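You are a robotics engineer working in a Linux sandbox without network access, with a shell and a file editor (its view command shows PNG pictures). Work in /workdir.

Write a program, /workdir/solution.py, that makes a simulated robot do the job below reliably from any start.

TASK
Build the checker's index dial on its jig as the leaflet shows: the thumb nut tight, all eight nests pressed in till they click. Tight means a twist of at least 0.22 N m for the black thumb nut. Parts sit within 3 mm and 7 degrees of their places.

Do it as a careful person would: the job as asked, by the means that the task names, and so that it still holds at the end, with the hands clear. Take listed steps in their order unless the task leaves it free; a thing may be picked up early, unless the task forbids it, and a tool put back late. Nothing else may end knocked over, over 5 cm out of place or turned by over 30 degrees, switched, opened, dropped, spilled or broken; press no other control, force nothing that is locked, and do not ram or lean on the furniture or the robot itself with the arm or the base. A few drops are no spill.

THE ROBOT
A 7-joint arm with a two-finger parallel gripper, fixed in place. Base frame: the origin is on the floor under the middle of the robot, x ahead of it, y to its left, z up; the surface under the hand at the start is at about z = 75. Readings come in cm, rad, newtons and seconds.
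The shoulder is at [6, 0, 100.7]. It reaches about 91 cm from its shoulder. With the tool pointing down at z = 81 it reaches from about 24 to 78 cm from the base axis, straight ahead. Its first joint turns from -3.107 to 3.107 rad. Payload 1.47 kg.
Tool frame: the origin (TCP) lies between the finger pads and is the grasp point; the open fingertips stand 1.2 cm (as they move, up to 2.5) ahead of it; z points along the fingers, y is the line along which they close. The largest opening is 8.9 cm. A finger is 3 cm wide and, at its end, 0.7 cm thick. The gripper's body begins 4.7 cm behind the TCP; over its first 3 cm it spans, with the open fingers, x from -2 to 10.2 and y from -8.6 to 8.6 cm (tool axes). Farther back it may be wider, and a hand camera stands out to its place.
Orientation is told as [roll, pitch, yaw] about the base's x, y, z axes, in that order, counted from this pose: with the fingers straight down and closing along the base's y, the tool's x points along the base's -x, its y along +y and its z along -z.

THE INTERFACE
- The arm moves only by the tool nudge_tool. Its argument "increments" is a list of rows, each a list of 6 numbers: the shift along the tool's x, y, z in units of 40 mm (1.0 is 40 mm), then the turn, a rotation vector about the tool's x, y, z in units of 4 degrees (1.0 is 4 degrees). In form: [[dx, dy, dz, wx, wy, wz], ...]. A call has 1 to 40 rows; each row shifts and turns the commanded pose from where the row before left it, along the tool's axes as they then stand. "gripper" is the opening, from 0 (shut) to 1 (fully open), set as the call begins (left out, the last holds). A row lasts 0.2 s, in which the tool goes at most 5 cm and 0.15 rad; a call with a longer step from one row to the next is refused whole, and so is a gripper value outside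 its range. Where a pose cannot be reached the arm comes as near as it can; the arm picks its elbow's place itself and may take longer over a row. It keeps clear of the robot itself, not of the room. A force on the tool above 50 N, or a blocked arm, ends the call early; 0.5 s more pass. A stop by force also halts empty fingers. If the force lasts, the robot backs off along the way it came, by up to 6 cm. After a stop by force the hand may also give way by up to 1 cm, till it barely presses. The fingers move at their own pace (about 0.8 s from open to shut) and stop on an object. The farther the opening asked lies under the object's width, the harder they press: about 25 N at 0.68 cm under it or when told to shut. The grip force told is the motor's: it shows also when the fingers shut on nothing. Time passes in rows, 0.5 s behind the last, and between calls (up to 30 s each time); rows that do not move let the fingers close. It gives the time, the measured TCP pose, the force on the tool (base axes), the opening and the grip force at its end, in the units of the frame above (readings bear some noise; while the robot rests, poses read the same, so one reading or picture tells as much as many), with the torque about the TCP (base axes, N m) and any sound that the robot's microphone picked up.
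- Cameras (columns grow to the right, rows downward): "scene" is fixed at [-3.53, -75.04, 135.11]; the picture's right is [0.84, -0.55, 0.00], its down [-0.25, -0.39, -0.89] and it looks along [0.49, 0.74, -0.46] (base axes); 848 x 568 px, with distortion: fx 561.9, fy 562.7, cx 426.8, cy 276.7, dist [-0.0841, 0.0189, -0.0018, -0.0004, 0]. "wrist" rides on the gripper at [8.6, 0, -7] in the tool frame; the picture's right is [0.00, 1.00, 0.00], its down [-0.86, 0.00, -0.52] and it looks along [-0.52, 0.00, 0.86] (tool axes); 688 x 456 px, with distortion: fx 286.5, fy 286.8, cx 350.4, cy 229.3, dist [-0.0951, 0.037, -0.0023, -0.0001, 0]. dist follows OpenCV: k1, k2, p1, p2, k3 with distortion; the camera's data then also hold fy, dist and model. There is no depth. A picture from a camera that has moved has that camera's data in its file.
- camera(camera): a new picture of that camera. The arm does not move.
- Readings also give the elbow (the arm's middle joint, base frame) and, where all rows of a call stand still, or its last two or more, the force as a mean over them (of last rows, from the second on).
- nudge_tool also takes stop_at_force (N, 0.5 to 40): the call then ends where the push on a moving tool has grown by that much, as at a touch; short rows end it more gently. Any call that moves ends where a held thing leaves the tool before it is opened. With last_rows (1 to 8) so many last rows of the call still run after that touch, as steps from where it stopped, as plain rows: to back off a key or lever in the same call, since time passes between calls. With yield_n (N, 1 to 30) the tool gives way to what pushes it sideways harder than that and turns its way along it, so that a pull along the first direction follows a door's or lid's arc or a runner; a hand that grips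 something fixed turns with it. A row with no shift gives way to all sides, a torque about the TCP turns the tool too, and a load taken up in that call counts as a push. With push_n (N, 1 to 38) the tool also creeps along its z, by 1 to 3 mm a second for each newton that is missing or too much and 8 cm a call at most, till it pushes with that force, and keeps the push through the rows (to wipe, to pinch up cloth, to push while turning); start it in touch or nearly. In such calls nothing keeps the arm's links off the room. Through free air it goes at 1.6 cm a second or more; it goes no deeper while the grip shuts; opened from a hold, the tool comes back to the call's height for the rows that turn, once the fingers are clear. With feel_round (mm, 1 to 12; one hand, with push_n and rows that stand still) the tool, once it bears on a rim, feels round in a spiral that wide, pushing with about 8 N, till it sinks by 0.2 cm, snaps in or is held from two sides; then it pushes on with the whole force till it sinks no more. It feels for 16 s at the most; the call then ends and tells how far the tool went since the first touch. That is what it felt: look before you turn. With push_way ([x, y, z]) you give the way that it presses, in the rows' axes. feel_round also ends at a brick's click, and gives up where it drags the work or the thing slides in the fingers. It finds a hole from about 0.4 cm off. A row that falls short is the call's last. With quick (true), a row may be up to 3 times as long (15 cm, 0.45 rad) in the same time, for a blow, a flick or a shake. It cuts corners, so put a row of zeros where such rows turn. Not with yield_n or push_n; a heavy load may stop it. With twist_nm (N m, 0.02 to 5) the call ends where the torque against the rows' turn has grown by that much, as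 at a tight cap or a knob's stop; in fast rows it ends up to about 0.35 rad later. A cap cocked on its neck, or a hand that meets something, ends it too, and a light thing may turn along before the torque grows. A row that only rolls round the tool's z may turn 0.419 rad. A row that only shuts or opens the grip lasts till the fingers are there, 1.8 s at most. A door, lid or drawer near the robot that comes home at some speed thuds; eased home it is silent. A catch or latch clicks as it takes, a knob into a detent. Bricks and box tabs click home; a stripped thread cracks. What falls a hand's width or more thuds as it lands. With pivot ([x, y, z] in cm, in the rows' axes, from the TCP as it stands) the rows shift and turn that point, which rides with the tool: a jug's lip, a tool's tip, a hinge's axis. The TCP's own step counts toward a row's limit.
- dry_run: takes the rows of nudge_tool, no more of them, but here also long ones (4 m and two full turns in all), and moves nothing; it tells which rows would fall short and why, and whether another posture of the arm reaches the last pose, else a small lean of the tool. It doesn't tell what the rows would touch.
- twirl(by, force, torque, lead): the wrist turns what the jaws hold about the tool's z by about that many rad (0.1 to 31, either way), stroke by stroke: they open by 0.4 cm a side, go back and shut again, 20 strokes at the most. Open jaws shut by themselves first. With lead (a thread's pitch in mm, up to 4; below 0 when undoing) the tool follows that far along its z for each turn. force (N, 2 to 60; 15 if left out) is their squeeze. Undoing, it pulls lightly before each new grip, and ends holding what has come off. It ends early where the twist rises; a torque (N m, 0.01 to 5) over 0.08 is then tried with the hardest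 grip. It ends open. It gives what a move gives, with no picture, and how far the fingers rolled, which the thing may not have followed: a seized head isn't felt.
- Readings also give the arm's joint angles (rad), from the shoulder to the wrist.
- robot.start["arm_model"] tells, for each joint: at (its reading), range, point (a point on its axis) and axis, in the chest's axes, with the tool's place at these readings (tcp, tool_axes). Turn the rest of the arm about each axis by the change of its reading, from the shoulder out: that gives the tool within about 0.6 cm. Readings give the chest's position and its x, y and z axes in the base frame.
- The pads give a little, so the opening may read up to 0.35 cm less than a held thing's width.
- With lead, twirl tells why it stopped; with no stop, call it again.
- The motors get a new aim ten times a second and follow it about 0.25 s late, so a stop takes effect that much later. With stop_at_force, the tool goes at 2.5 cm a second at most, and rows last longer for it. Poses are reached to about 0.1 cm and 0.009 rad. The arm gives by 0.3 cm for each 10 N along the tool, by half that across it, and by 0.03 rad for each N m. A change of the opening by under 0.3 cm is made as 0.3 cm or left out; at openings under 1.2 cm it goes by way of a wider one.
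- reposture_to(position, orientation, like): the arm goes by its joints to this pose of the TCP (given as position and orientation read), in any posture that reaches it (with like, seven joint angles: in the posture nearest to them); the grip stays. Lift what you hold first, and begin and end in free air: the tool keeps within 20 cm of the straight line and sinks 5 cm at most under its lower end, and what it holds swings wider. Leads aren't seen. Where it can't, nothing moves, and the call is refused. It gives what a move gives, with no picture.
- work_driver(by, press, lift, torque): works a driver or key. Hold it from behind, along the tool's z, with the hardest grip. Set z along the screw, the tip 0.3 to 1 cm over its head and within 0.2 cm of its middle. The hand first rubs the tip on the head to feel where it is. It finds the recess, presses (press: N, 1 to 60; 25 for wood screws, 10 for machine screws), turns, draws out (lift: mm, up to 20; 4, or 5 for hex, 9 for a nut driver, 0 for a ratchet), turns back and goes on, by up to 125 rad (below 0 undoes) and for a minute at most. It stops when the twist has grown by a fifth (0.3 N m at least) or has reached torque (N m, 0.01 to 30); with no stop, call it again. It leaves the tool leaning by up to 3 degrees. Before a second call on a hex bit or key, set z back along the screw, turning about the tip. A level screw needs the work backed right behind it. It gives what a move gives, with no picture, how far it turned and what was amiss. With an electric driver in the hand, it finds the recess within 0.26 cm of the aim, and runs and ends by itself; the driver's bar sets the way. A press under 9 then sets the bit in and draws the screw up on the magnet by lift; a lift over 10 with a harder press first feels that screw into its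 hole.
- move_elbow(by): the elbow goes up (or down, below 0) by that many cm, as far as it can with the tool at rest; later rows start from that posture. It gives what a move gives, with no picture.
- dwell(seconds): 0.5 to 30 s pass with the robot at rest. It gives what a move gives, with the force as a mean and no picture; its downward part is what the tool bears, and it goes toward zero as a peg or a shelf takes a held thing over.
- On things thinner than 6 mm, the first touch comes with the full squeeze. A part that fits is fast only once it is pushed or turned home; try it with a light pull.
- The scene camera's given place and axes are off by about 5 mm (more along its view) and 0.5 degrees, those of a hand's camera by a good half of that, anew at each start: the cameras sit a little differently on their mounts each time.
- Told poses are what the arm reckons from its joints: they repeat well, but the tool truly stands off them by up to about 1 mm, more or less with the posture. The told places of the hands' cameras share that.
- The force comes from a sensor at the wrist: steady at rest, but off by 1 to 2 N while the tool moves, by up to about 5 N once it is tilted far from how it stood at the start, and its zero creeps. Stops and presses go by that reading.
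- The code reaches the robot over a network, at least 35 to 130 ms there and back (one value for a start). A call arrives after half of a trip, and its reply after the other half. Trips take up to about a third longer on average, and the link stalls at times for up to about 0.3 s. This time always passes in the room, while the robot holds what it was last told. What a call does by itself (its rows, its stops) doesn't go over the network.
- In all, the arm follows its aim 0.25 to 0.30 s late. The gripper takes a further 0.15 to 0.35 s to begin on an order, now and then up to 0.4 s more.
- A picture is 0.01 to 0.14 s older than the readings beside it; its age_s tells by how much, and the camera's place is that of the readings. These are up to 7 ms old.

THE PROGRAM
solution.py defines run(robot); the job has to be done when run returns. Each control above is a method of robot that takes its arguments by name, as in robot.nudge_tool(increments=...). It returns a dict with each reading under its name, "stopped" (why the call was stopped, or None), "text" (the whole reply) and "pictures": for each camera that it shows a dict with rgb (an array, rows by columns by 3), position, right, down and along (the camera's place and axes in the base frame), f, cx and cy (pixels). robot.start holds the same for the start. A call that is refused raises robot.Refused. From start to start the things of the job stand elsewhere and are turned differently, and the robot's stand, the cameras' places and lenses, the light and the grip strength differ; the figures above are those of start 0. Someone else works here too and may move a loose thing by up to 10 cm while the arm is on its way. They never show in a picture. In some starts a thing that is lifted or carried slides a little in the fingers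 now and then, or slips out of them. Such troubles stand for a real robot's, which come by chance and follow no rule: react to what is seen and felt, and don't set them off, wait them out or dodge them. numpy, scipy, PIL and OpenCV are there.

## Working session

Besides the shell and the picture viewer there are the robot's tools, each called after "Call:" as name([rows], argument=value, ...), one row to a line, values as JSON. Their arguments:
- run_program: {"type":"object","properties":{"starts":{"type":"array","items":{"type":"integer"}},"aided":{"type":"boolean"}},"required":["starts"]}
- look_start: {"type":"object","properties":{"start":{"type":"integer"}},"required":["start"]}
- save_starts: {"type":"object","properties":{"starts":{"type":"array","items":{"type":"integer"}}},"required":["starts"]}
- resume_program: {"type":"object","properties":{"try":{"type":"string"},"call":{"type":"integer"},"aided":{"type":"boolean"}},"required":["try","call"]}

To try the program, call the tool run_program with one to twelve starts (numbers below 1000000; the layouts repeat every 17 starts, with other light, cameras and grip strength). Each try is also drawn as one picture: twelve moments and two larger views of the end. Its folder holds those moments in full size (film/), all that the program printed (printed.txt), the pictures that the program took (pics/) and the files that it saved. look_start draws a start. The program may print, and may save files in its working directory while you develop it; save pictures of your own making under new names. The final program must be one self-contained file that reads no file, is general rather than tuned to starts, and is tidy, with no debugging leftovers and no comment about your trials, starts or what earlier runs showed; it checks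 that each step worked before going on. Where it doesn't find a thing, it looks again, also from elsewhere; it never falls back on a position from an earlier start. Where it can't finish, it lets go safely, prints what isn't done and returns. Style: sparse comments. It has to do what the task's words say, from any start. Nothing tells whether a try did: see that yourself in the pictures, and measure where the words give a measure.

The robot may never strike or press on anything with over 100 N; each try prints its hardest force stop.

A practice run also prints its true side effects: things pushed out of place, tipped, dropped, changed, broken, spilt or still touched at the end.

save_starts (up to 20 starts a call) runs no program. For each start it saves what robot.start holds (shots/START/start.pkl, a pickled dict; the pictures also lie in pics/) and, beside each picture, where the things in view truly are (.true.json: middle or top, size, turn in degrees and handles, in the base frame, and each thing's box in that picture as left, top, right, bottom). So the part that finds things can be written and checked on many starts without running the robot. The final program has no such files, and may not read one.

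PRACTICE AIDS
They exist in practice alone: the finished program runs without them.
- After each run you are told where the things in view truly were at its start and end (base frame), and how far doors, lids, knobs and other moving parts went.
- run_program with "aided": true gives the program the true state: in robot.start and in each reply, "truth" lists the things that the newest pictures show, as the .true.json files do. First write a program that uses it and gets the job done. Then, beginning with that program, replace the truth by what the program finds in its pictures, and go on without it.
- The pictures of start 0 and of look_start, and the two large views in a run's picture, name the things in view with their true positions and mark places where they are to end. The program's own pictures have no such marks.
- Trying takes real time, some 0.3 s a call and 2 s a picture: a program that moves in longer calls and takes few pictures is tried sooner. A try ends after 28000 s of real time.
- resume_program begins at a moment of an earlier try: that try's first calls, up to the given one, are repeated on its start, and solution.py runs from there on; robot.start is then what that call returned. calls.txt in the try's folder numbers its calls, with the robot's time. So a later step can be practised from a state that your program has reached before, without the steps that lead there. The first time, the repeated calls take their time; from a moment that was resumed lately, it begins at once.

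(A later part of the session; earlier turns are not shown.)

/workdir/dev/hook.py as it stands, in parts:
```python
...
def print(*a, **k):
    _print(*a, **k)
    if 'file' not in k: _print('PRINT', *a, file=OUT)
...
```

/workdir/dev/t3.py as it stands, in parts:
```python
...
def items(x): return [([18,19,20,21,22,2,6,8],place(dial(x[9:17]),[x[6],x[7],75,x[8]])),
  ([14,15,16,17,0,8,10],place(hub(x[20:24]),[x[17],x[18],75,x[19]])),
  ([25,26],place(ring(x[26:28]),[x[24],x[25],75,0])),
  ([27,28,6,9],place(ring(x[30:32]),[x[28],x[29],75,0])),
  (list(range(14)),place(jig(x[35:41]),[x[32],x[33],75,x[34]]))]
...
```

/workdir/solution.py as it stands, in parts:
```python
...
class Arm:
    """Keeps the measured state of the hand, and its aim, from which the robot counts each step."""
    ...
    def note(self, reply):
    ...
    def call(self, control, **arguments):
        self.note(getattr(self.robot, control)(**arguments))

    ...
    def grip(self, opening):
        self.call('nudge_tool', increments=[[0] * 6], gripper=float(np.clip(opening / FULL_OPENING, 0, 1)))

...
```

Call:
run_program(starts=[300,301,302,303,304,305,306,307,308,309,314,315])

```text
start 300: the program ran to its end; ended at 1073 s after 552 calls; force stops 0; side effects: none; picture: runs/057_start300/film.png
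truly, at the start (base frame, cm): bronze thrust ring middle [43.2, 47.6, 75.5], turned -147.0 degrees; dial hub middle [38.2, 56.1, 76.2], turned 145.0 degrees; index dial middle [23.3, 48.3, 76.1], turned 55.0 degrees; steel clamp ring middle [23.2, 69.4, 75.5], turned -62.0 degrees; steel dowel middle [68.6, 26.0, 77.4], turned -34.0 degrees; steel dowel middle [72.3, 23.6, 77.4], turned -34.0 degrees; yellow reject gate middle [70.1, 41.0, 76.0], turned -172.0 degrees; red nest middle [54.8, 18.0, 76.3], turned -61.0 degrees; red nest middle [57.3, 13.5, 76.3], turned -61.0 degrees; red nest middle [59.9, 9.0, 76.3], turned -61.0 degrees; red nest middle [62.5, 4.4, 76.3], turned -61.0 degrees; red nest middle [59.5, 20.7, 76.3], turned -61.0 degrees; red nest middle [62.0, 16.1, 76.3], turned -61.0 degrees; red nest middle [64.6, 11.6, 76.3], turned -61.0 degrees; red nest middle [67.2, 7.1, 76.3], turned -61.0 degrees; black thumb nut middle [8.8, 57.7, 76.1], turned -82.0 degrees
truly, at the end (base frame, cm): index dial middle [46.6, 38.1, 81.5], turned 135.0 degrees; steel clamp ring middle [46.5, 38.1, 83.1], turned -60.0 degrees; yellow reject gate middle [51.6, 31.5, 83.7], turned -45.0 degrees; red nest middle [52.5, 35.6, 81.4], turned -31.0 degrees; red nest middle [49.0, 44.0, 81.4], turned -45.0 degrees; red nest middle [40.7, 40.5, 81.4], turned -75.0 degrees; red nest middle [44.2, 32.1, 81.4], turned -45.0 degrees; red nest middle [52.5, 40.5, 81.4], turned 0.0 degrees; red nest middle [44.1, 44.0, 81.4], turned 0.0 degrees; red nest middle [40.7, 35.6, 81.4], turned -91.0 degrees; red nest middle [49.0, 32.2, 81.4], turned -46.0 degrees; black thumb nut middle [46.5, 38.0, 84.7], turned -121.0 degrees; nest tray middle [61.0, 12.6, 75.7], turned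 -61.0 degrees
hub on the key: the fingers did not close on the part
The index dial is built.

start 301: the program ran to its end; ended at 1321 s after 682 calls; force stops 0; side effects: none; picture: runs/057_start301/film.png
truly, at the start (base frame, cm): bronze thrust ring middle [20.9, 37.0, 75.5], turned -31.0 degrees; dial hub middle [27.3, 57.3, 76.2], turned -75.0 degrees; index dial middle [11.7, 51.9, 76.1], turned -41.0 degrees; steel clamp ring middle [-1.2, 60.3, 75.5], turned 100.0 degrees; steel dowel middle [55.3, 33.3, 77.4], turned -43.0 degrees; steel dowel middle [58.5, 30.3, 77.4], turned -43.0 degrees; yellow reject gate middle [75.7, 23.0, 76.0], turned -63.0 degrees; red nest middle [45.9, 20.4, 76.3], turned -44.0 degrees; red nest middle [49.6, 16.7, 76.3], turned -44.0 degrees; red nest middle [53.3, 13.1, 76.3], turned -44.0 degrees; red nest middle [57.0, 9.5, 76.3], turned -44.0 degrees; red nest middle [49.6, 24.2, 76.3], turned -44.0 degrees; red nest middle [53.3, 20.6, 76.3], turned -44.0 degrees; red nest middle [57.1, 17.0, 76.3], turned -44.0 degrees; red nest middle [60.8, 13.3, 76.3], turned -44.0 degrees; black thumb nut middle [8.8, 67.4, 76.1], turned 45.0 degrees
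truly, at the end (base frame, cm): bronze thrust ring middle [35.9, 41.6, 77.5], turned -30.0 degrees; index dial middle [35.9, 41.6, 81.5], turned -45.0 degrees; steel clamp ring middle [35.9, 41.6, 83.1], turned 100.0 degrees; yellow reject gate middle [41.0, 35.1, 83.7], turned -46.0 degrees; red nest middle [41.8, 44.1, 81.4], turned 0.0 degrees; red nest middle [33.5, 47.6, 81.4], turned 1.0 degrees; red nest middle [30.0, 39.2, 81.4], turned -28.0 degrees; red nest middle [38.3, 35.7, 81.4], turned -46.0 degrees; red nest middle [38.4, 47.5, 81.4], turned -44.0 degrees; red nest middle [30.0, 44.1, 81.4], turned -75.0 degrees; red nest middle [33.4, 35.7, 81.4], turned -44.0 degrees; black thumb nut middle [35.9, 41.6, 84.7], turned -5.0 degrees; nest tray middle [53.3, 16.9, 75.7], turned -44.0 degrees; dowel holder middle [56.9, 31.8, 75.9], turned -43.0 degrees
hub on the key: the part slipped out of the fingers
The index dial is built.

start 302: the program ran to its end; ended at 1178 s after 630 calls; force stops 0; side effects: none; picture: runs/057_start302/film.png
truly, at the start (base frame, cm): bronze thrust ring middle [28.7, 58.7, 75.5], turned 146.0 degrees; dial hub middle [19.2, 67.4, 76.2], turned -39.0 degrees; index dial middle [14.6, 50.9, 76.1], turned -32.0 degrees; steel clamp ring middle [13.1, 71.6, 75.5], turned -38.0 degrees; steel dowel middle [52.6, 32.1, 77.4], turned -75.0 degrees; steel dowel middle [53.8, 27.9, 77.4], turned -75.0 degrees; yellow reject gate middle [73.6, 19.5, 76.0], turned -124.0 degrees; red nest middle [43.6, 13.5, 76.3], turned -43.0 degrees; red nest middle [47.4, 10.0, 76.3], turned -43.0 degrees; red nest middle [51.2, 6.4, 76.3], turned -43.0 degrees; red nest middle [55.0, 2.9, 76.3], turned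 -43.0 degrees; red nest middle [47.3, 17.5, 76.3], turned -43.0 degrees; red nest middle [51.1, 13.9, 76.3], turned -43.0 degrees; red nest middle [54.9, 10.4, 76.3], turned -43.0 degrees; red nest middle [58.7, 6.8, 76.3], turned -43.0 degrees; black thumb nut middle [4.9, 65.1, 76.1], turned 20.0 degrees
truly, at the end (base frame, cm): index dial middle [36.0, 41.6, 81.5], turned -45.0 degrees; steel clamp ring middle [36.0, 41.6, 83.1], turned -37.0 degrees; yellow reject gate middle [41.0, 35.0, 83.7], turned -45.0 degrees; red nest middle [41.9, 44.0, 81.4], turned 3.0 degrees; red nest middle [33.5, 47.5, 81.4], turned 3.0 degrees; red nest middle [30.0, 39.2, 81.4], turned -87.0 degrees; red nest middle [38.4, 35.7, 81.4], turned -42.0 degrees; red nest middle [41.9, 39.1, 81.4], turned -28.0 degrees; red nest middle [38.4, 47.5, 81.4], turned -42.0 degrees; red nest middle [30.1, 44.0, 81.4], turned -71.0 degrees; red nest middle [33.5, 35.7, 81.4], turned 47.0 degrees; black thumb nut middle [35.9, 41.6, 84.7], turned -26.0 degrees; nest tray middle [51.2, 10.2, 75.7], turned -43.0 degrees; dowel holder middle [53.1, 30.0, 75.9], turned -75.0 degrees
thrust ring on the spindle: the fingers did not close on the part
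The index dial is built.

start 303: the program ran to its end; ended at 1071 s after 572 calls; force stops 0; side effects: none; picture: runs/057_start303/film.png
truly, at the start (base frame, cm): bronze thrust ring middle [50.8, 34.2, 75.5], turned 17.0 degrees; dial hub middle [32.5, 9.5, 76.2], turned 10.0 degrees; index dial middle [34.0, 31.7, 76.1], turned -89.0 degrees; steel clamp ring middle [48.1, 43.5, 75.5], turned 20.0 degrees; steel dowel middle [52.2, -20.9, 77.4], turned -74.0 degrees; steel dowel middle [53.4, -25.1, 77.4], turned -74.0 degrees; yellow reject gate middle [51.3, -36.2, 76.0], turned 13.0 degrees; red nest middle [31.8, -19.2, 76.3], turned -86.0 degrees; red nest middle [32.2, -24.4, 76.3], turned -86.0 degrees; red nest middle [32.6, -29.5, 76.3], turned -86.0 degrees; red nest middle [33.0, -34.7, 76.3], turned -86.0 degrees; red nest middle [37.1, -18.8, 76.3], turned -86.0 degrees; red nest middle [37.5, -24.0, 76.3], turned -86.0 degrees; red nest middle [37.9, -29.1, 76.3], turned -86.0 degrees; red nest middle [38.3, -34.3, 76.3], turned -86.0 degrees; black thumb nut middle [31.0, 45.2, 76.1], turned -49.0 degrees
truly, at the end (base frame, cm): index dial middle [44.9, 4.0, 81.5], turned -90.0 degrees; steel clamp ring middle [44.9, 4.0, 83.1], turned 18.0 degrees; yellow reject gate middle [43.7, -4.2, 83.7], turned -90.0 degrees; red nest middle [50.8, 1.5, 81.4], turned -40.0 degrees; red nest middle [47.3, 9.9, 81.4], turned -40.0 degrees; red nest middle [39.0, 6.5, 81.4], turned -129.0 degrees; red nest middle [42.4, -1.9, 81.4], turned -84.0 degrees; red nest middle [47.3, -1.9, 81.4], turned -70.0 degrees; red nest middle [50.8, 6.4, 81.4], turned -84.0 degrees; red nest middle [42.4, 9.9, 81.4], turned -114.0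 degrees; red nest middle [38.9, 1.6, 81.4], turned 6.0 degrees; black thumb nut middle [44.8, 4.0, 84.7], turned -97.0 degrees; nest tray middle [35.0, -26.7, 75.7], turned -86.0 degrees; dowel holder middle [52.8, -23.0, 75.9], turned -74.0 degrees; leaflet middle [66.4, 15.4, 88.3], turned -92.0 degrees
The index dial is built.

start 304: the program ran to its end; ended at 1126 s after 581 calls; force stops 0; side effects: none; picture: runs/057_start304/film.png
truly, at the start (base frame, cm): bronze thrust ring middle [33.9, 52.7, 75.5], turned -25.0 degrees; dial hub middle [32.3, 63.8, 76.2], turned -133.0 degrees; index dial middle [17.4, 56.8, 76.1], turned -49.0 degrees; steel clamp ring middle [19.4, 81.2, 75.5], turned 84.0 degrees; steel dowel middle [59.9, 29.8, 77.4], turned -45.0 degrees; steel dowel middle [63.0, 26.7, 77.4], turned -45.0 degrees; yellow reject gate middle [76.9, 25.2, 76.0], turned -157.0 degrees; red nest middle [49.5, 19.7, 76.3], turned -50.0 degrees; red nest middle [52.9, 15.7, 76.3], turned -50.0 degrees; red nest middle [56.2, 11.7, 76.3], turned -50.0 degrees; red nest middle [59.5, 7.7, 76.3], turned -50.0 degrees; red nest middle [53.7, 23.2, 76.3], turned -50.0 degrees; red nest middle [57.0, 19.2, 76.3], turned -50.0 degrees; red nest middle [60.3, 15.2, 76.3], turned -50.0 degrees; red nest middle [63.7, 11.2, 76.3], turned -50.0 degrees; black thumb nut middle [10.2, 71.8, 76.1], turned -111.0 degrees
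truly, at the end (base frame, cm): index dial middle [39.5, 45.2, 81.5], turned -45.0 degrees; steel clamp ring middle [39.4, 45.2, 83.1], turned 49.0 degrees; yellow reject gate middle [44.5, 38.5, 83.7], turned -44.0 degrees; red nest middle [45.4, 47.6, 81.4], turned -6.0 degrees; red nest middle [33.5, 42.7, 81.4], turned -96.0 degrees; red nest middle [41.9, 39.3, 81.4], turned -56.0 degrees; red nest middle [45.4, 42.7, 81.4], turned -36.0 degrees; red nest middle [41.9, 51.1, 81.4], turned -51.0 degrees; red nest middle [33.5, 47.6, 81.4], turned -76.0 degrees; red nest middle [37.0, 39.3, 81.4], turned 40.0 degrees; black thumb nut middle [39.5, 45.1, 84.7], turned -156.0 degrees; nest tray middle [56.6, 15.5, 75.7], turned -50.0 degrees
The index dial is built.

start 305: the program ran to its end; ended at 1042 s after 564 calls; force stops 0; side effects: none; picture: runs/057_start305/film.png
truly, at the start (base frame, cm): bronze thrust ring middle [32.7, -6.9, 75.5], turned -46.0 degrees; dial hub middle [43.4, -1.6, 76.2], turned -156.0 degrees; index dial middle [37.3, 12.0, 76.1], turned -90.0 degrees; steel clamp ring middle [50.7, 8.8, 75.5], turned -26.0 degrees; steel dowel middle [59.6, -22.7, 77.4], turned -88.0 degrees; steel dowel middle [59.8, -27.1, 77.4], turned -88.0 degrees; yellow reject gate middle [52.7, -51.5, 76.0], turned -11.0 degrees; red nest middle [35.8, -31.4, 76.3], turned -99.0 degrees; red nest middle [34.9, -36.5, 76.3], turned -99.0 degrees; red nest middle [34.1, -41.7, 76.3], turned -99.0 degrees; red nest middle [33.3, -46.8, 76.3], turned -99.0 degrees; red nest middle [41.1, -32.3, 76.3], turned -99.0 degrees; red nest middle [40.3, -37.4, 76.3], turned -99.0 degrees; red nest middle [39.4, -42.5, 76.3], turned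 -99.0 degrees; red nest middle [38.6, -47.7, 76.3], turned -99.0 degrees; black thumb nut middle [31.9, 29.1, 76.1], turned -84.0 degrees
truly, at the end (base frame, cm): index dial middle [44.8, -10.9, 81.5], turned -90.0 degrees; steel clamp ring middle [44.8, -11.0, 83.1], turned -26.0 degrees; yellow reject gate middle [43.8, -19.2, 83.7], turned -90.0 degrees; red nest middle [50.7, -13.4, 81.4], turned -38.0 degrees; red nest middle [47.2, -5.0, 81.4], turned -38.0 degrees; red nest middle [38.9, -8.5, 81.4], turned -128.0 degrees; red nest middle [42.4, -16.9, 81.4], turned -84.0 degrees; red nest middle [47.3, -16.8, 81.4], turned -69.0 degrees; red nest middle [50.7, -8.5, 81.4], turned -83.0 degrees; red nest middle [42.3, -5.0, 81.4], turned -113.0 degrees; red nest middle [38.9, -13.4, 81.4], turned -113.0 degrees; black thumb nut middle [44.8, -11.0, 84.7], turned -147.0 degrees; nest tray middle [37.2, -39.5, 75.7], turned -99.0 degrees; dowel holder middle [59.7, -24.9, 75.9], turned -88.0 degrees
dial on the dowels: the fingers did not close on the part
The index dial is built.

start 306: the program ran to its end; ended at 1088 s after 587 calls; force stops 0; side effects: none; picture: runs/057_start306/film.png
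truly, at the start (base frame, cm): bronze thrust ring middle [27.2, -2.9, 75.5], turned -61.0 degrees; dial hub middle [27.3, 12.1, 76.2], turned 32.0 degrees; index dial middle [31.8, 33.0, 76.1], turned -91.0 degrees; steel clamp ring middle [44.5, 21.8, 75.5], turned 93.0 degrees; steel dowel middle [44.5, -17.0, 77.4], turned -58.0 degrees; steel dowel middle [46.8, -20.7, 77.4], turned -58.0 degrees; yellow reject gate middle [58.6, -33.9, 76.0], turned 24.0 degrees; red nest middle [26.9, -15.9, 76.3], turned -91.0 degrees; red nest middle [26.8, -21.1, 76.3], turned -91.0 degrees; red nest middle [26.7, -26.3, 76.3], turned -91.0 degrees; red nest middle [26.6, -31.5, 76.3], turned -91.0 degrees; red nest middle [32.3, -16.0, 76.3], turned -91.0 degrees; red nest middle [32.2, -21.2, 76.3], turned -91.0 degrees; red nest middle [32.1, -26.4, 76.3], turned -91.0 degrees; red nest middle [32.0, -31.6, 76.3], turned -91.0 degrees; black thumb nut middle [50.4, 48.5, 76.1], turned 122.0 degrees
truly, at the end (base frame, cm): bronze thrust ring middle [39.8, 9.1, 77.5], turned -61.0 degrees; index dial middle [39.8, 9.1, 81.5], turned -91.0 degrees; steel clamp ring middle [39.8, 9.0, 83.1], turned 103.0 degrees; yellow reject gate middle [38.7, 0.8, 83.7], turned -90.0 degrees; red nest middle [45.7, 6.5, 81.4], turned -47.0 degrees; red nest middle [42.4, 14.9, 81.4], turned -46.0 degrees; red nest middle [34.0, 11.6, 81.4], turned -80.0 degrees; red nest middle [37.3, 3.2, 81.4], turned -91.0 degrees; red nest middle [42.2, 3.1, 81.4], turned -79.0 degrees; red nest middle [45.8, 11.4, 81.4], turned -32.0 degrees; red nest middle [37.5, 15.0, 81.4], turned -118.0 degrees; red nest middle [33.9, 6.7, 81.4], turned -122.0 degrees; black thumb nut middle [39.8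, 9.0, 84.7], turned 86.0 degrees; dowel holder middle [45.6, -18.9, 75.9], turned -58.0 degrees; leaflet middle [60.1, 21.4, 88.3], turned -91.0 degrees; nest tray middle [29.5, -23.8, 75.7], turned -91.0 degrees
clamp ring on the dial: the fingers did not close on the part
The index dial is built.

start 307: the program ran to its end; ended at 1040 s after 577 calls; force stops 0; side effects: none; picture: runs/057_start307/film.png
truly, at the start (base frame, cm): bronze thrust ring middle [22.1, 32.5, 75.5], turned 95.0 degrees; dial hub middle [24.0, 53.8, 76.2], turned -48.0 degrees; index dial middle [13.9, 44.8, 76.1], turned -43.0 degrees; steel clamp ring middle [8.7, 63.0, 75.5], turned -149.0 degrees; steel dowel middle [53.2, 28.5, 77.4], turned -44.0 degrees; steel dowel middle [56.3, 25.4, 77.4], turned -44.0 degrees; yellow reject gate middle [49.2, 36.7, 76.0], turned 7.0 degrees; red nest middle [44.7, 11.8, 76.3], turned -42.0 degrees; red nest middle [48.6, 8.3, 76.3], turned -42.0 degrees; red nest middle [52.5, 4.9, 76.3], turned -42.0 degrees; red nest middle [56.4, 1.4, 76.3], turned -42.0 degrees; red nest middle [48.3, 15.8, 76.3], turned -42.0 degrees; red nest middle [52.2, 12.4, 76.3], turned -42.0 degrees; red nest middle [56.1, 8.9, 76.3], turned -42.0 degrees; red nest middle [60.0, 5.4, 76.3], turned -42.0 degrees; black thumb nut middle [1.6, 52.6, 76.1], turned -157.0 degrees
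truly, at the end (base frame, cm): index dial middle [32.4, 38.1, 81.5], turned -45.0 degrees; steel clamp ring middle [32.4, 38.1, 83.1], turned -149.0 degrees; yellow reject gate middle [37.5, 31.5, 83.7], turned -45.0 degrees; red nest middle [38.3, 40.5, 81.4], turned 4.0 degrees; red nest middle [30.0, 44.0, 81.4], turned 4.0 degrees; red nest middle [26.5, 35.6, 81.4], turned -86.0 degrees; red nest middle [34.8, 32.1, 81.4], turned -41.0 degrees; red nest middle [38.3, 35.6, 81.4], turned -26.0 degrees; red nest middle [34.9, 44.0, 81.4], turned -41.0 degrees; red nest middle [26.5, 40.5, 81.4], turned -71.0 degrees; red nest middle [29.9, 32.2, 81.4], turned 49.0 degrees; black thumb nut middle [32.4, 38.0, 84.7], turned 159.0 degrees; dowel holder middle [54.8, 26.9, 75.9], turned -44.0 degrees; nest tray middle [52.4, 8.6, 75.7], turned -42.0 degrees
The index dial is built.

start 308: the program ran to its end; ended at 1187 s after 624 calls; force stops 0; side effects: none; picture: runs/057_start308/film.png
truly, at the start (base frame, cm): bronze thrust ring middle [46.3, 5.8, 75.5], turned -21.0 degrees; dial hub middle [29.2, -0.1, 76.2], turned 29.0 degrees; index dial middle [31.7, 14.7, 76.1], turned -96.0 degrees; steel clamp ring middle [39.8, 31.2, 75.5], turned -161.0 degrees; steel dowel middle [48.7, -29.9, 77.4], turned -90.0 degrees; steel dowel middle [48.7, -34.3, 77.4], turned -90.0 degrees; yellow reject gate middle [45.9, -42.1, 76.0], turned -173.0 degrees; red nest middle [27.8, -25.9, 76.3], turned -91.0 degrees; red nest middle [27.7, -31.1, 76.3], turned -91.0 degrees; red nest middle [27.7, -36.3, 76.3], turned -91.0 degrees; red nest middle [27.6, -41.5, 76.3], turned -91.0 degrees; red nest middle [33.2, -25.9, 76.3], turned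 -91.0 degrees; red nest middle [33.1, -31.1, 76.3], turned -91.0 degrees; red nest middle [33.1, -36.3, 76.3], turned -91.0 degrees; red nest middle [33.0, -41.5, 76.3], turned -91.0 degrees; black thumb nut middle [46.0, 20.0, 76.1], turned -143.0 degrees
truly, at the end (base frame, cm): index dial middle [39.9, -6.0, 81.5], turned -90.0 degrees; steel clamp ring middle [39.9, -6.0, 83.1], turned -168.0 degrees; yellow reject gate middle [38.7, -14.2, 83.7], turned -90.0 degrees; red nest middle [45.8, -8.5, 81.4], turned -46.0 degrees; red nest middle [42.3, -0.1, 81.4], turned -51.0 degrees; red nest middle [33.9, -3.6, 81.4], turned -76.0 degrees; red nest middle [37.4, -11.9, 81.4], turned -91.0 degrees; red nest middle [42.3, -11.9, 81.4], turned -75.0 degrees; red nest middle [45.8, -3.6, 81.4], turned -91.0 degrees; red nest middle [37.4, -0.1, 81.4], turned -125.0 degrees; red nest middle [33.9, -8.5, 81.4], turned -120.0 degrees; black thumb nut middle [39.8, -6.0, 84.7], turned 164.0 degrees; nest tray middle [30.4, -33.7, 75.7], turned -91.0 degrees; dowel holder middle [48.7, -32.1, 75.9], turned -90.0 degrees; leaflet middle [62.7, 9.0, 88.3], turned -90.0 degrees
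clamp ring on the dial: the part could not be lifted
The index dial is built.

start 309: the program ran to its end; ended at 1092 s after 576 calls; force stops 0; side effects: none; picture: runs/057_start309/film.png
truly, at the start (base frame, cm): bronze thrust ring middle [31.9, 17.1, 75.5], turned -40.0 degrees; dial hub middle [49.8, 25.1, 76.2], turned 153.0 degrees; index dial middle [34.7, 35.5, 76.1], turned -7.0 degrees; steel clamp ring middle [50.6, 50.4, 75.5], turned -71.0 degrees; steel dowel middle [54.6, -1.9, 77.4], turned -118.0 degrees; steel dowel middle [52.5, -5.8, 77.4], turned -118.0 degrees; yellow reject gate middle [67.8, -26.3, 76.0], turned 144.0 degrees; red nest middle [32.0, -11.4, 76.3], turned -90.0 degrees; red nest middle [32.1, -16.6, 76.3], turned -90.0 degrees; red nest middle [32.1, -21.8, 76.3], turned -90.0 degrees; red nest middle [32.1, -27.0, 76.3], turned -90.0 degrees; red nest middle [37.4, -11.4, 76.3], turned -90.0 degrees; red nest middle [37.5, -16.6, 76.3], turned -90.0 degrees; red nest middle [37.5, -21.8, 76.3], turned -90.0 degrees; red nest middle [37.5, -27.0, 76.3], turned -90.0 degrees; black thumb nut middle [32.4, 51.8, 76.1], turned 151.0 degrees
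truly, at the end (base frame, cm): bronze thrust ring middle [44.8, 14.1, 77.5], turned -43.0 degrees; dial hub middle [44.8, 14.1, 79.2], turned 90.0 degrees; index dial middle [44.9, 14.0, 81.5], turned -90.0 degrees; steel clamp ring middle [44.8, 14.1, 83.1], turned -86.0 degrees; yellow reject gate middle [43.8, 5.8, 83.7], turned -90.0 degrees; red nest middle [50.8, 11.5, 81.4], turned -44.0 degrees; red nest middle [47.3, 19.9, 81.4], turned -44.0 degrees; red nest middle [39.0, 16.5, 81.4], turned -74.0 degrees; red nest middle [42.4, 8.1, 81.4], turned -90.0 degrees; red nest middle [47.3, 8.1, 81.4], turned -76.0 degrees; red nest middle [50.8, 16.4, 81.4], turned -89.0 degrees; red nest middle [42.4, 19.9, 81.4], turned -118.0 degrees; red nest middle [38.9, 11.6, 81.4], turned 0.0 degrees; black thumb nut middle [44.8, 14.0, 84.7], turned 118.0 degrees; dowel holder middle [53.5, -3.9, 75.9], turned -118.0 degrees; nest tray middle [34.8, -19.2, 75.7], turned -90.0 degrees
thrust ring on the spindle: the fingers did not close on the part
The index dial is built.

start 314: the program ran to its end; ended at 1056 s after 597 calls; force stops 0; side effects: none; picture: runs/057_start314/film.png
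truly, at the start (base frame, cm): bronze thrust ring middle [23.5, 57.3, 75.5], turned -9.0 degrees; dial hub middle [-4.6, 56.6, 76.2], turned 98.0 degrees; index dial middle [9.4, 48.4, 76.1], turned 122.0 degrees; steel clamp ring middle [11.6, 68.2, 75.5], turned 17.0 degrees; steel dowel middle [52.1, 26.9, 77.4], turned -68.0 degrees; steel dowel middle [53.7, 22.9, 77.4], turned -68.0 degrees; yellow reject gate middle [50.1, 44.3, 76.0], turned -90.0 degrees; red nest middle [36.0, 16.0, 76.3], turned -42.0 degrees; red nest middle [39.9, 12.5, 76.3], turned -42.0 degrees; red nest middle [43.8, 9.0, 76.3], turned -42.0 degrees; red nest middle [47.6, 5.5, 76.3], turned -42.0 degrees; red nest middle [39.6, 20.0, 76.3], turned -42.0 degrees; red nest middle [43.5, 16.5, 76.3], turned -42.0 degrees; red nest middle [47.4, 13.0, 76.3], turned -42.0 degrees; red nest middle [51.2, 9.6, 76.3], turned -42.0 degrees; black thumb nut middle [3.5, 65.2, 76.1], turned 41.0 degrees
truly, at the end (base frame, cm): bronze thrust ring middle [28.9, 41.5, 77.5], turned -9.0 degrees; index dial middle [28.9, 41.6, 81.5], turned 135.0 degrees; steel clamp ring middle [28.8, 41.6, 83.1], turned 17.0 degrees; yellow reject gate middle [33.9, 35.0, 83.7], turned -45.0 degrees; red nest middle [34.8, 44.0, 81.4], turned 4.0 degrees; red nest middle [26.4, 47.5, 81.4], turned 4.0 degrees; red nest middle [23.0, 39.2, 81.4], turned -26.0 degrees; red nest middle [31.3, 35.7, 81.4], turned -41.0 degrees; red nest middle [34.8, 39.1, 81.4], turned -26.0 degrees; red nest middle [31.3, 47.5, 81.4], turned -42.0 degrees; red nest middle [23.0, 44.1, 81.4], turned -72.0 degrees; red nest middle [26.4, 35.7, 81.4], turned 48.0 degrees; black thumb nut middle [28.9, 41.6, 84.7], turned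 6.0 degrees; nest tray middle [43.6, 12.8, 75.7], turned -42.0 degrees; dowel holder middle [52.9, 24.9, 75.9], turned -68.0 degrees
The index dial is built.

start 315: the program ran to its end; ended at 1088 s after 599 calls; force stops 0; side effects: none; picture: runs/057_start315/film.png
truly, at the start (base frame, cm): bronze thrust ring middle [52.9, -3.5, 75.5], turned -93.0 degrees; dial hub middle [29.3, 34.9, 76.2], turned -23.0 degrees; index dial middle [37.8, 17.1, 76.1], turned -79.0 degrees; steel clamp ring middle [45.2, 33.5, 75.5], turned 3.0 degrees; steel dowel middle [52.4, -21.0, 77.4], turned -85.0 degrees; steel dowel middle [52.8, -25.4, 77.4], turned -85.0 degrees; yellow reject gate middle [51.8, -40.3, 76.0], turned 29.0 degrees; red nest middle [33.4, -24.8, 76.3], turned -86.0 degrees; red nest middle [33.8, -30.0, 76.3], turned -86.0 degrees; red nest middle [34.2, -35.2, 76.3], turned -86.0 degrees; red nest middle [34.6, -40.3, 76.3], turned -86.0 degrees; red nest middle [38.8, -24.4, 76.3], turned -86.0 degrees; red nest middle [39.2, -29.6, 76.3], turned -86.0 degrees; red nest middle [39.6, -34.8, 76.3], turned -86.0 degrees; red nest middle [40.0, -39.9, 76.3], turned -86.0 degrees; black thumb nut middle [52.8, 15.0, 76.1], turned 76.0 degrees
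truly, at the end (base frame, cm): index dial middle [44.9, -1.0, 81.5], turned -90.0 degrees; steel clamp ring middle [44.9, -1.0, 83.1], turned 2.0 degrees; yellow reject gate middle [43.8, -9.2, 83.7], turned -90.0 degrees; red nest middle [50.8, -3.4, 81.4], turned -40.0 degrees; red nest middle [47.3, 4.9, 81.4], turned -40.0 degrees; red nest middle [39.0, 1.5, 81.4], turned -70.0 degrees; red nest middle [42.4, -6.9, 81.4], turned -86.0 degrees; red nest middle [47.3, -6.9, 81.4], turned -71.0 degrees; red nest middle [50.8, 1.5, 81.4], turned 6.0 degrees; red nest middle [42.4, 5.0, 81.4], turned -116.0 degrees; red nest middle [38.9, -3.4, 81.4], turned 6.0 degrees; black thumb nut middle [44.8, -1.0, 84.7], turned -54.0 degrees; dowel holder middle [52.6, -23.2, 75.9], turned -85.0 degrees; nest tray middle [36.7, -32.4, 75.7], turned -86.0 degrees; leaflet middle [67.3, 3.4, 88.3], turned -89.0 degrees
nest 3 clicked in: the fingers did not close on the part
The index dial is built.
```

```bash
cd /workdir; grep twirl runs/057_*/calls.txt | awk -F'[/: ]' '{printf "%s:%s ", $2, $4}'; echo; cp dev/final_v3.py solution.py && cat >> solution.py <<'E'


def run(robot):
    arm = Arm.__new__(Arm); arm.robot = robot; arm.sounds = ''; arm.note(robot.start); arm.aim = arm.state.copy()
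    print({k: v for k, v in robot.start.items() if k in ('position', 'orientation', 'finger_gap', 'wrist_torque', 'fingers rolled', 'stopped')})
    def yaw():
        t = robot.camera(camera='wrist')['truth']
        t = t['things'] if isinstance(t, dict) else t
        return next(x['yaw'] for x in t if 'nut' in x['name'])
    arm.call('nudge_tool', increments=[[0] * 6] * 3)
    zero, y0 = arm.reply['wrist_torque'][2], arm.state[3]
    print('open', zero, yaw())
    arm.grip(0)
    def show():
        print(f"[{np.degrees(y0 - arm.state[3]):.0f} g{arm.gap:.2f} T{arm.reply['wrist_torque'][2] - zero:.2f} n{yaw():.0f}]", end=' ')
    show(); print(arm.reply['gripper_force'])
    for step, count in ((1.5, 8), (-4, 14), (3, 20)):
        for k in range(count):
            arm.call('nudge_tool', increments=[[0, 0, 0, 0, 0, step / 4], [0] * 6, [0] * 6])
            show()
        print()
    arm.grip(5.6)
E
```

```text
057_start300:277 057_start300:279 057_start300:281 057_start300:283 057_start301:368 057_start301:370 057_start301:372 057_start301:374 057_start301:376 057_start302:287 057_start302:289 057_start302:291 057_start302:293 057_start303:275 057_start303:277 057_start303:279 057_start303:281 057_start304:296 057_start304:298 057_start304:300 057_start304:302 057_start305:284 057_start305:286 057_start305:288 057_start305:290 057_start306:284 057_start306:286 057_start306:288 057_start306:290 057_start307:258 057_start307:260 057_start307:262 057_start307:264 057_start308:337 057_start308:339 057_start308:341 057_start308:343 057_start309:290 057_start309:292 057_start309:294 057_start309:296 057_start314:297 057_start314:299 057_start314:301 057_start314:303 057_start315:241 057_start315:243 057_start315:245 057_start315:247 
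```

```bash
cd /workdir && ls && diff <(cat dev/final_v3.py) solution.py | head -100 && wc -l solution.py dev/final_v3.py
```

```text
__pycache__
dev
pics
runs
shots
solution.py
start0
1697a1698,1719
> 
> 
> def run(robot):
>     arm = Arm.__new__(Arm); arm.robot = robot; arm.sounds = ''; arm.note(robot.start); arm.aim = arm.state.copy()
>     print({k: v for k, v in robot.start.items() if k in ('position', 'orientation', 'finger_gap', 'wrist_torque', 'fingers rolled', 'stopped')})
>     def yaw():
>         t = robot.camera(camera='wrist')['truth']
>         t = t['things'] if isinstance(t, dict) else t
>         return next(x['yaw'] for x in t if 'nut' in x['name'])
>     arm.call('nudge_tool', increments=[[0] * 6] * 3)
>     zero, y0 = arm.reply['wrist_torque'][2], arm.state[3]
>     print('open', zero, yaw())
>     arm.grip(0)
>     def show():
>         print(f"[{np.degrees(y0 - arm.state[3]):.0f} g{arm.gap:.2f} T{arm.reply['wrist_torque'][2] - zero:.2f} n{yaw():.0f}]", end=' ')
>     show(); print(arm.reply['gripper_force'])
>     for step, count in ((1.5, 8), (-4, 14), (3, 20)):
>         for k in range(count):
>             arm.call('nudge_tool', increments=[[0, 0, 0, 0, 0, step / 4], [0] * 6, [0] * 6])
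>             show()
>         print()
>     arm.grip(5.6)
  1719 solution.py
  1697 dev/final_v3.py
  3416 total
```

Call:
resume_program(try="057_start314", call=303, aided=true)

```text
start 314: the program ran to its end; ended at 685 s after 89 calls; force stops 0; side effects: none; picture: runs/058_start314/film.png
truly, at the start (base frame, cm): bronze thrust ring middle [23.5, 57.3, 75.5], turned -9.0 degrees; dial hub middle [-4.6, 56.6, 76.2], turned 98.0 degrees; index dial middle [9.4, 48.4, 76.1], turned 122.0 degrees; steel clamp ring middle [11.6, 68.2, 75.5], turned 17.0 degrees; steel dowel middle [52.1, 26.9, 77.4], turned -68.0 degrees; steel dowel middle [53.7, 22.9, 77.4], turned -68.0 degrees; yellow reject gate middle [50.1, 44.3, 76.0], turned -90.0 degrees; red nest middle [36.0, 16.0, 76.3], turned -42.0 degrees; red nest middle [39.9, 12.5, 76.3], turned -42.0 degrees; red nest middle [43.8, 9.0, 76.3], turned -42.0 degrees; red nest middle [47.6, 5.5, 76.3], turned -42.0 degrees; red nest middle [39.6, 20.0, 76.3], turned -42.0 degrees; red nest middle [43.5, 16.5, 76.3], turned -42.0 degrees; red nest middle [47.4, 13.0, 76.3], turned -42.0 degrees; red nest middle [51.2, 9.6, 76.3], turned -42.0 degrees; black thumb nut middle [3.5, 65.2, 76.1], turned 41.0 degrees
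truly, at the end (base frame, cm): bronze thrust ring middle [28.9, 41.5, 77.5], turned -9.0 degrees; index dial middle [28.9, 41.6, 81.5], turned 133.0 degrees; steel clamp ring middle [28.8, 41.6, 83.1], turned 16.0 degrees; steel dowel middle [30.2, 40.3, 79.9], turned -91.0 degrees; yellow reject gate middle [50.1, 44.3, 76.0], turned -90.0 degrees; red nest middle [36.0, 16.0, 76.3], turned -42.0 degrees; red nest middle [39.9, 12.5, 76.3], turned -42.0 degrees; red nest middle [43.8, 9.0, 76.3], turned -42.0 degrees; red nest middle [47.6, 5.5, 76.3], turned -42.0 degrees; red nest middle [39.6, 20.0, 76.3], turned -42.0 degrees; red nest middle [43.5, 16.5, 76.3], turned -42.0 degrees; red nest middle [47.4, 13.0, 76.3], turned -42.0 degrees; red nest middle [51.2, 9.6, 76.3], turned -42.0 degrees; black thumb nut middle [28.9, 41.6, 84.7], turned -6.0 degrees; leaflet middle [34.4, 68.4, 88.3], turned -45.0 degrees; dowel holder middle [52.9, 24.9, 75.9], turned -68.0 degrees
{'stopped': 'the twist at the wrist rose to the torque asked for', 'position': [28.84, 41.59, 86.84], 'orientation': [0.002, 0.019, 2.464], 'wrist_torque': [-0.06, -0.02, -0.01], 'finger_gap': 6.27, 'fingers rolled': 0.017}
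open -0.01 5.0
[0 g4.09 T0.01 n5] 27.6
[1 g4.03 T0.43 n5] [2 g4.03 T0.34 n4] [4 g4.09 T0.48 n3] [5 g4.09 T0.31 n2] [6 g4.09 T0.37 n1] [8 g4.09 T0.31 n0] [10 g4.09 T0.73 n-1] [11 g4.09 T0.71 n-2] 
[9 g4.03 T-0.51 n-2] [5 g4.03 T-0.52 n1] [1 g4.03 T-0.29 n5] [-4 g4.09 T-0.26 n9] [-7 g4.09 T-0.26 n13] [-12 g4.09 T-0.09 n17] [-16 g4.09 T-0.20 n21] [-20 g4.09 T-0.01 n25] [-24 g4.09 T-0.05 n29] [-28 g4.09 T-0.12 n33] [-32 g4.09 T-0.06 n37] [-36 g4.09 T-0.07 n41] [-40 g4.09 T0.01 n45] [-44 g4.09 T0.01 n49] 
[-41 g4.09 T0.01 n46] [-38 g4.09 T0.03 n43] [-35 g4.09 T0.10 n40] [-32 g4.09 T0.09 n37] [-29 g4.09 T0.07 n35] [-26 g4.09 T0.11 n31] [-23 g4.09 T0.19 n29] [-20 g4.09 T0.18 n25] [-18 g4.09 T0.20 n23] [-14 g4.09 T0.34 n20] [-11 g4.03 T0.26 n17] [-9 g4.03 T0.22 n15] [-6 g4.03 T0.40 n12] [-3 g4.03 T0.34 n9] [0 g4.09 T0.39 n6] [3 g4.09 T0.39 n4] [6 g4.09 T0.59 n1] [9 g4.09 T0.43 n-1] [12 g4.09 T0.47 n-4] [15 g4.09 T0.65 n-6]
```

```bash
cd /workdir && cp dev/final_v3.py solution.py && cat dev/ends.py && python dev/ends.py 057
```

```text
import sys,glob,json,cv2,numpy as np,re
ims=[]
for d in sorted(glob.glob(f'/workdir/runs/{sys.argv[1]}_*')):
    f=sorted(glob.glob(d+'/pics/*_wrist.png'),key=lambda p:int(re.search(r'(\d+)_wrist',p)[1]))[-1]
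    im=cv2.resize(cv2.imread(f),None,fx=.68,fy=.68,interpolation=cv2.INTER_AREA); cv2.putText(im,d.split('start')[-1],(5,25),0,.9,(0,255,255),2); ims.append(im)
while len(ims)%4: ims.append(0*ims[0])
cv2.imwrite('/workdir/dev/o.png',np.vstack([np.hstack(ims[k:k+4]) for k in range(0,len(ims),4)]))
```

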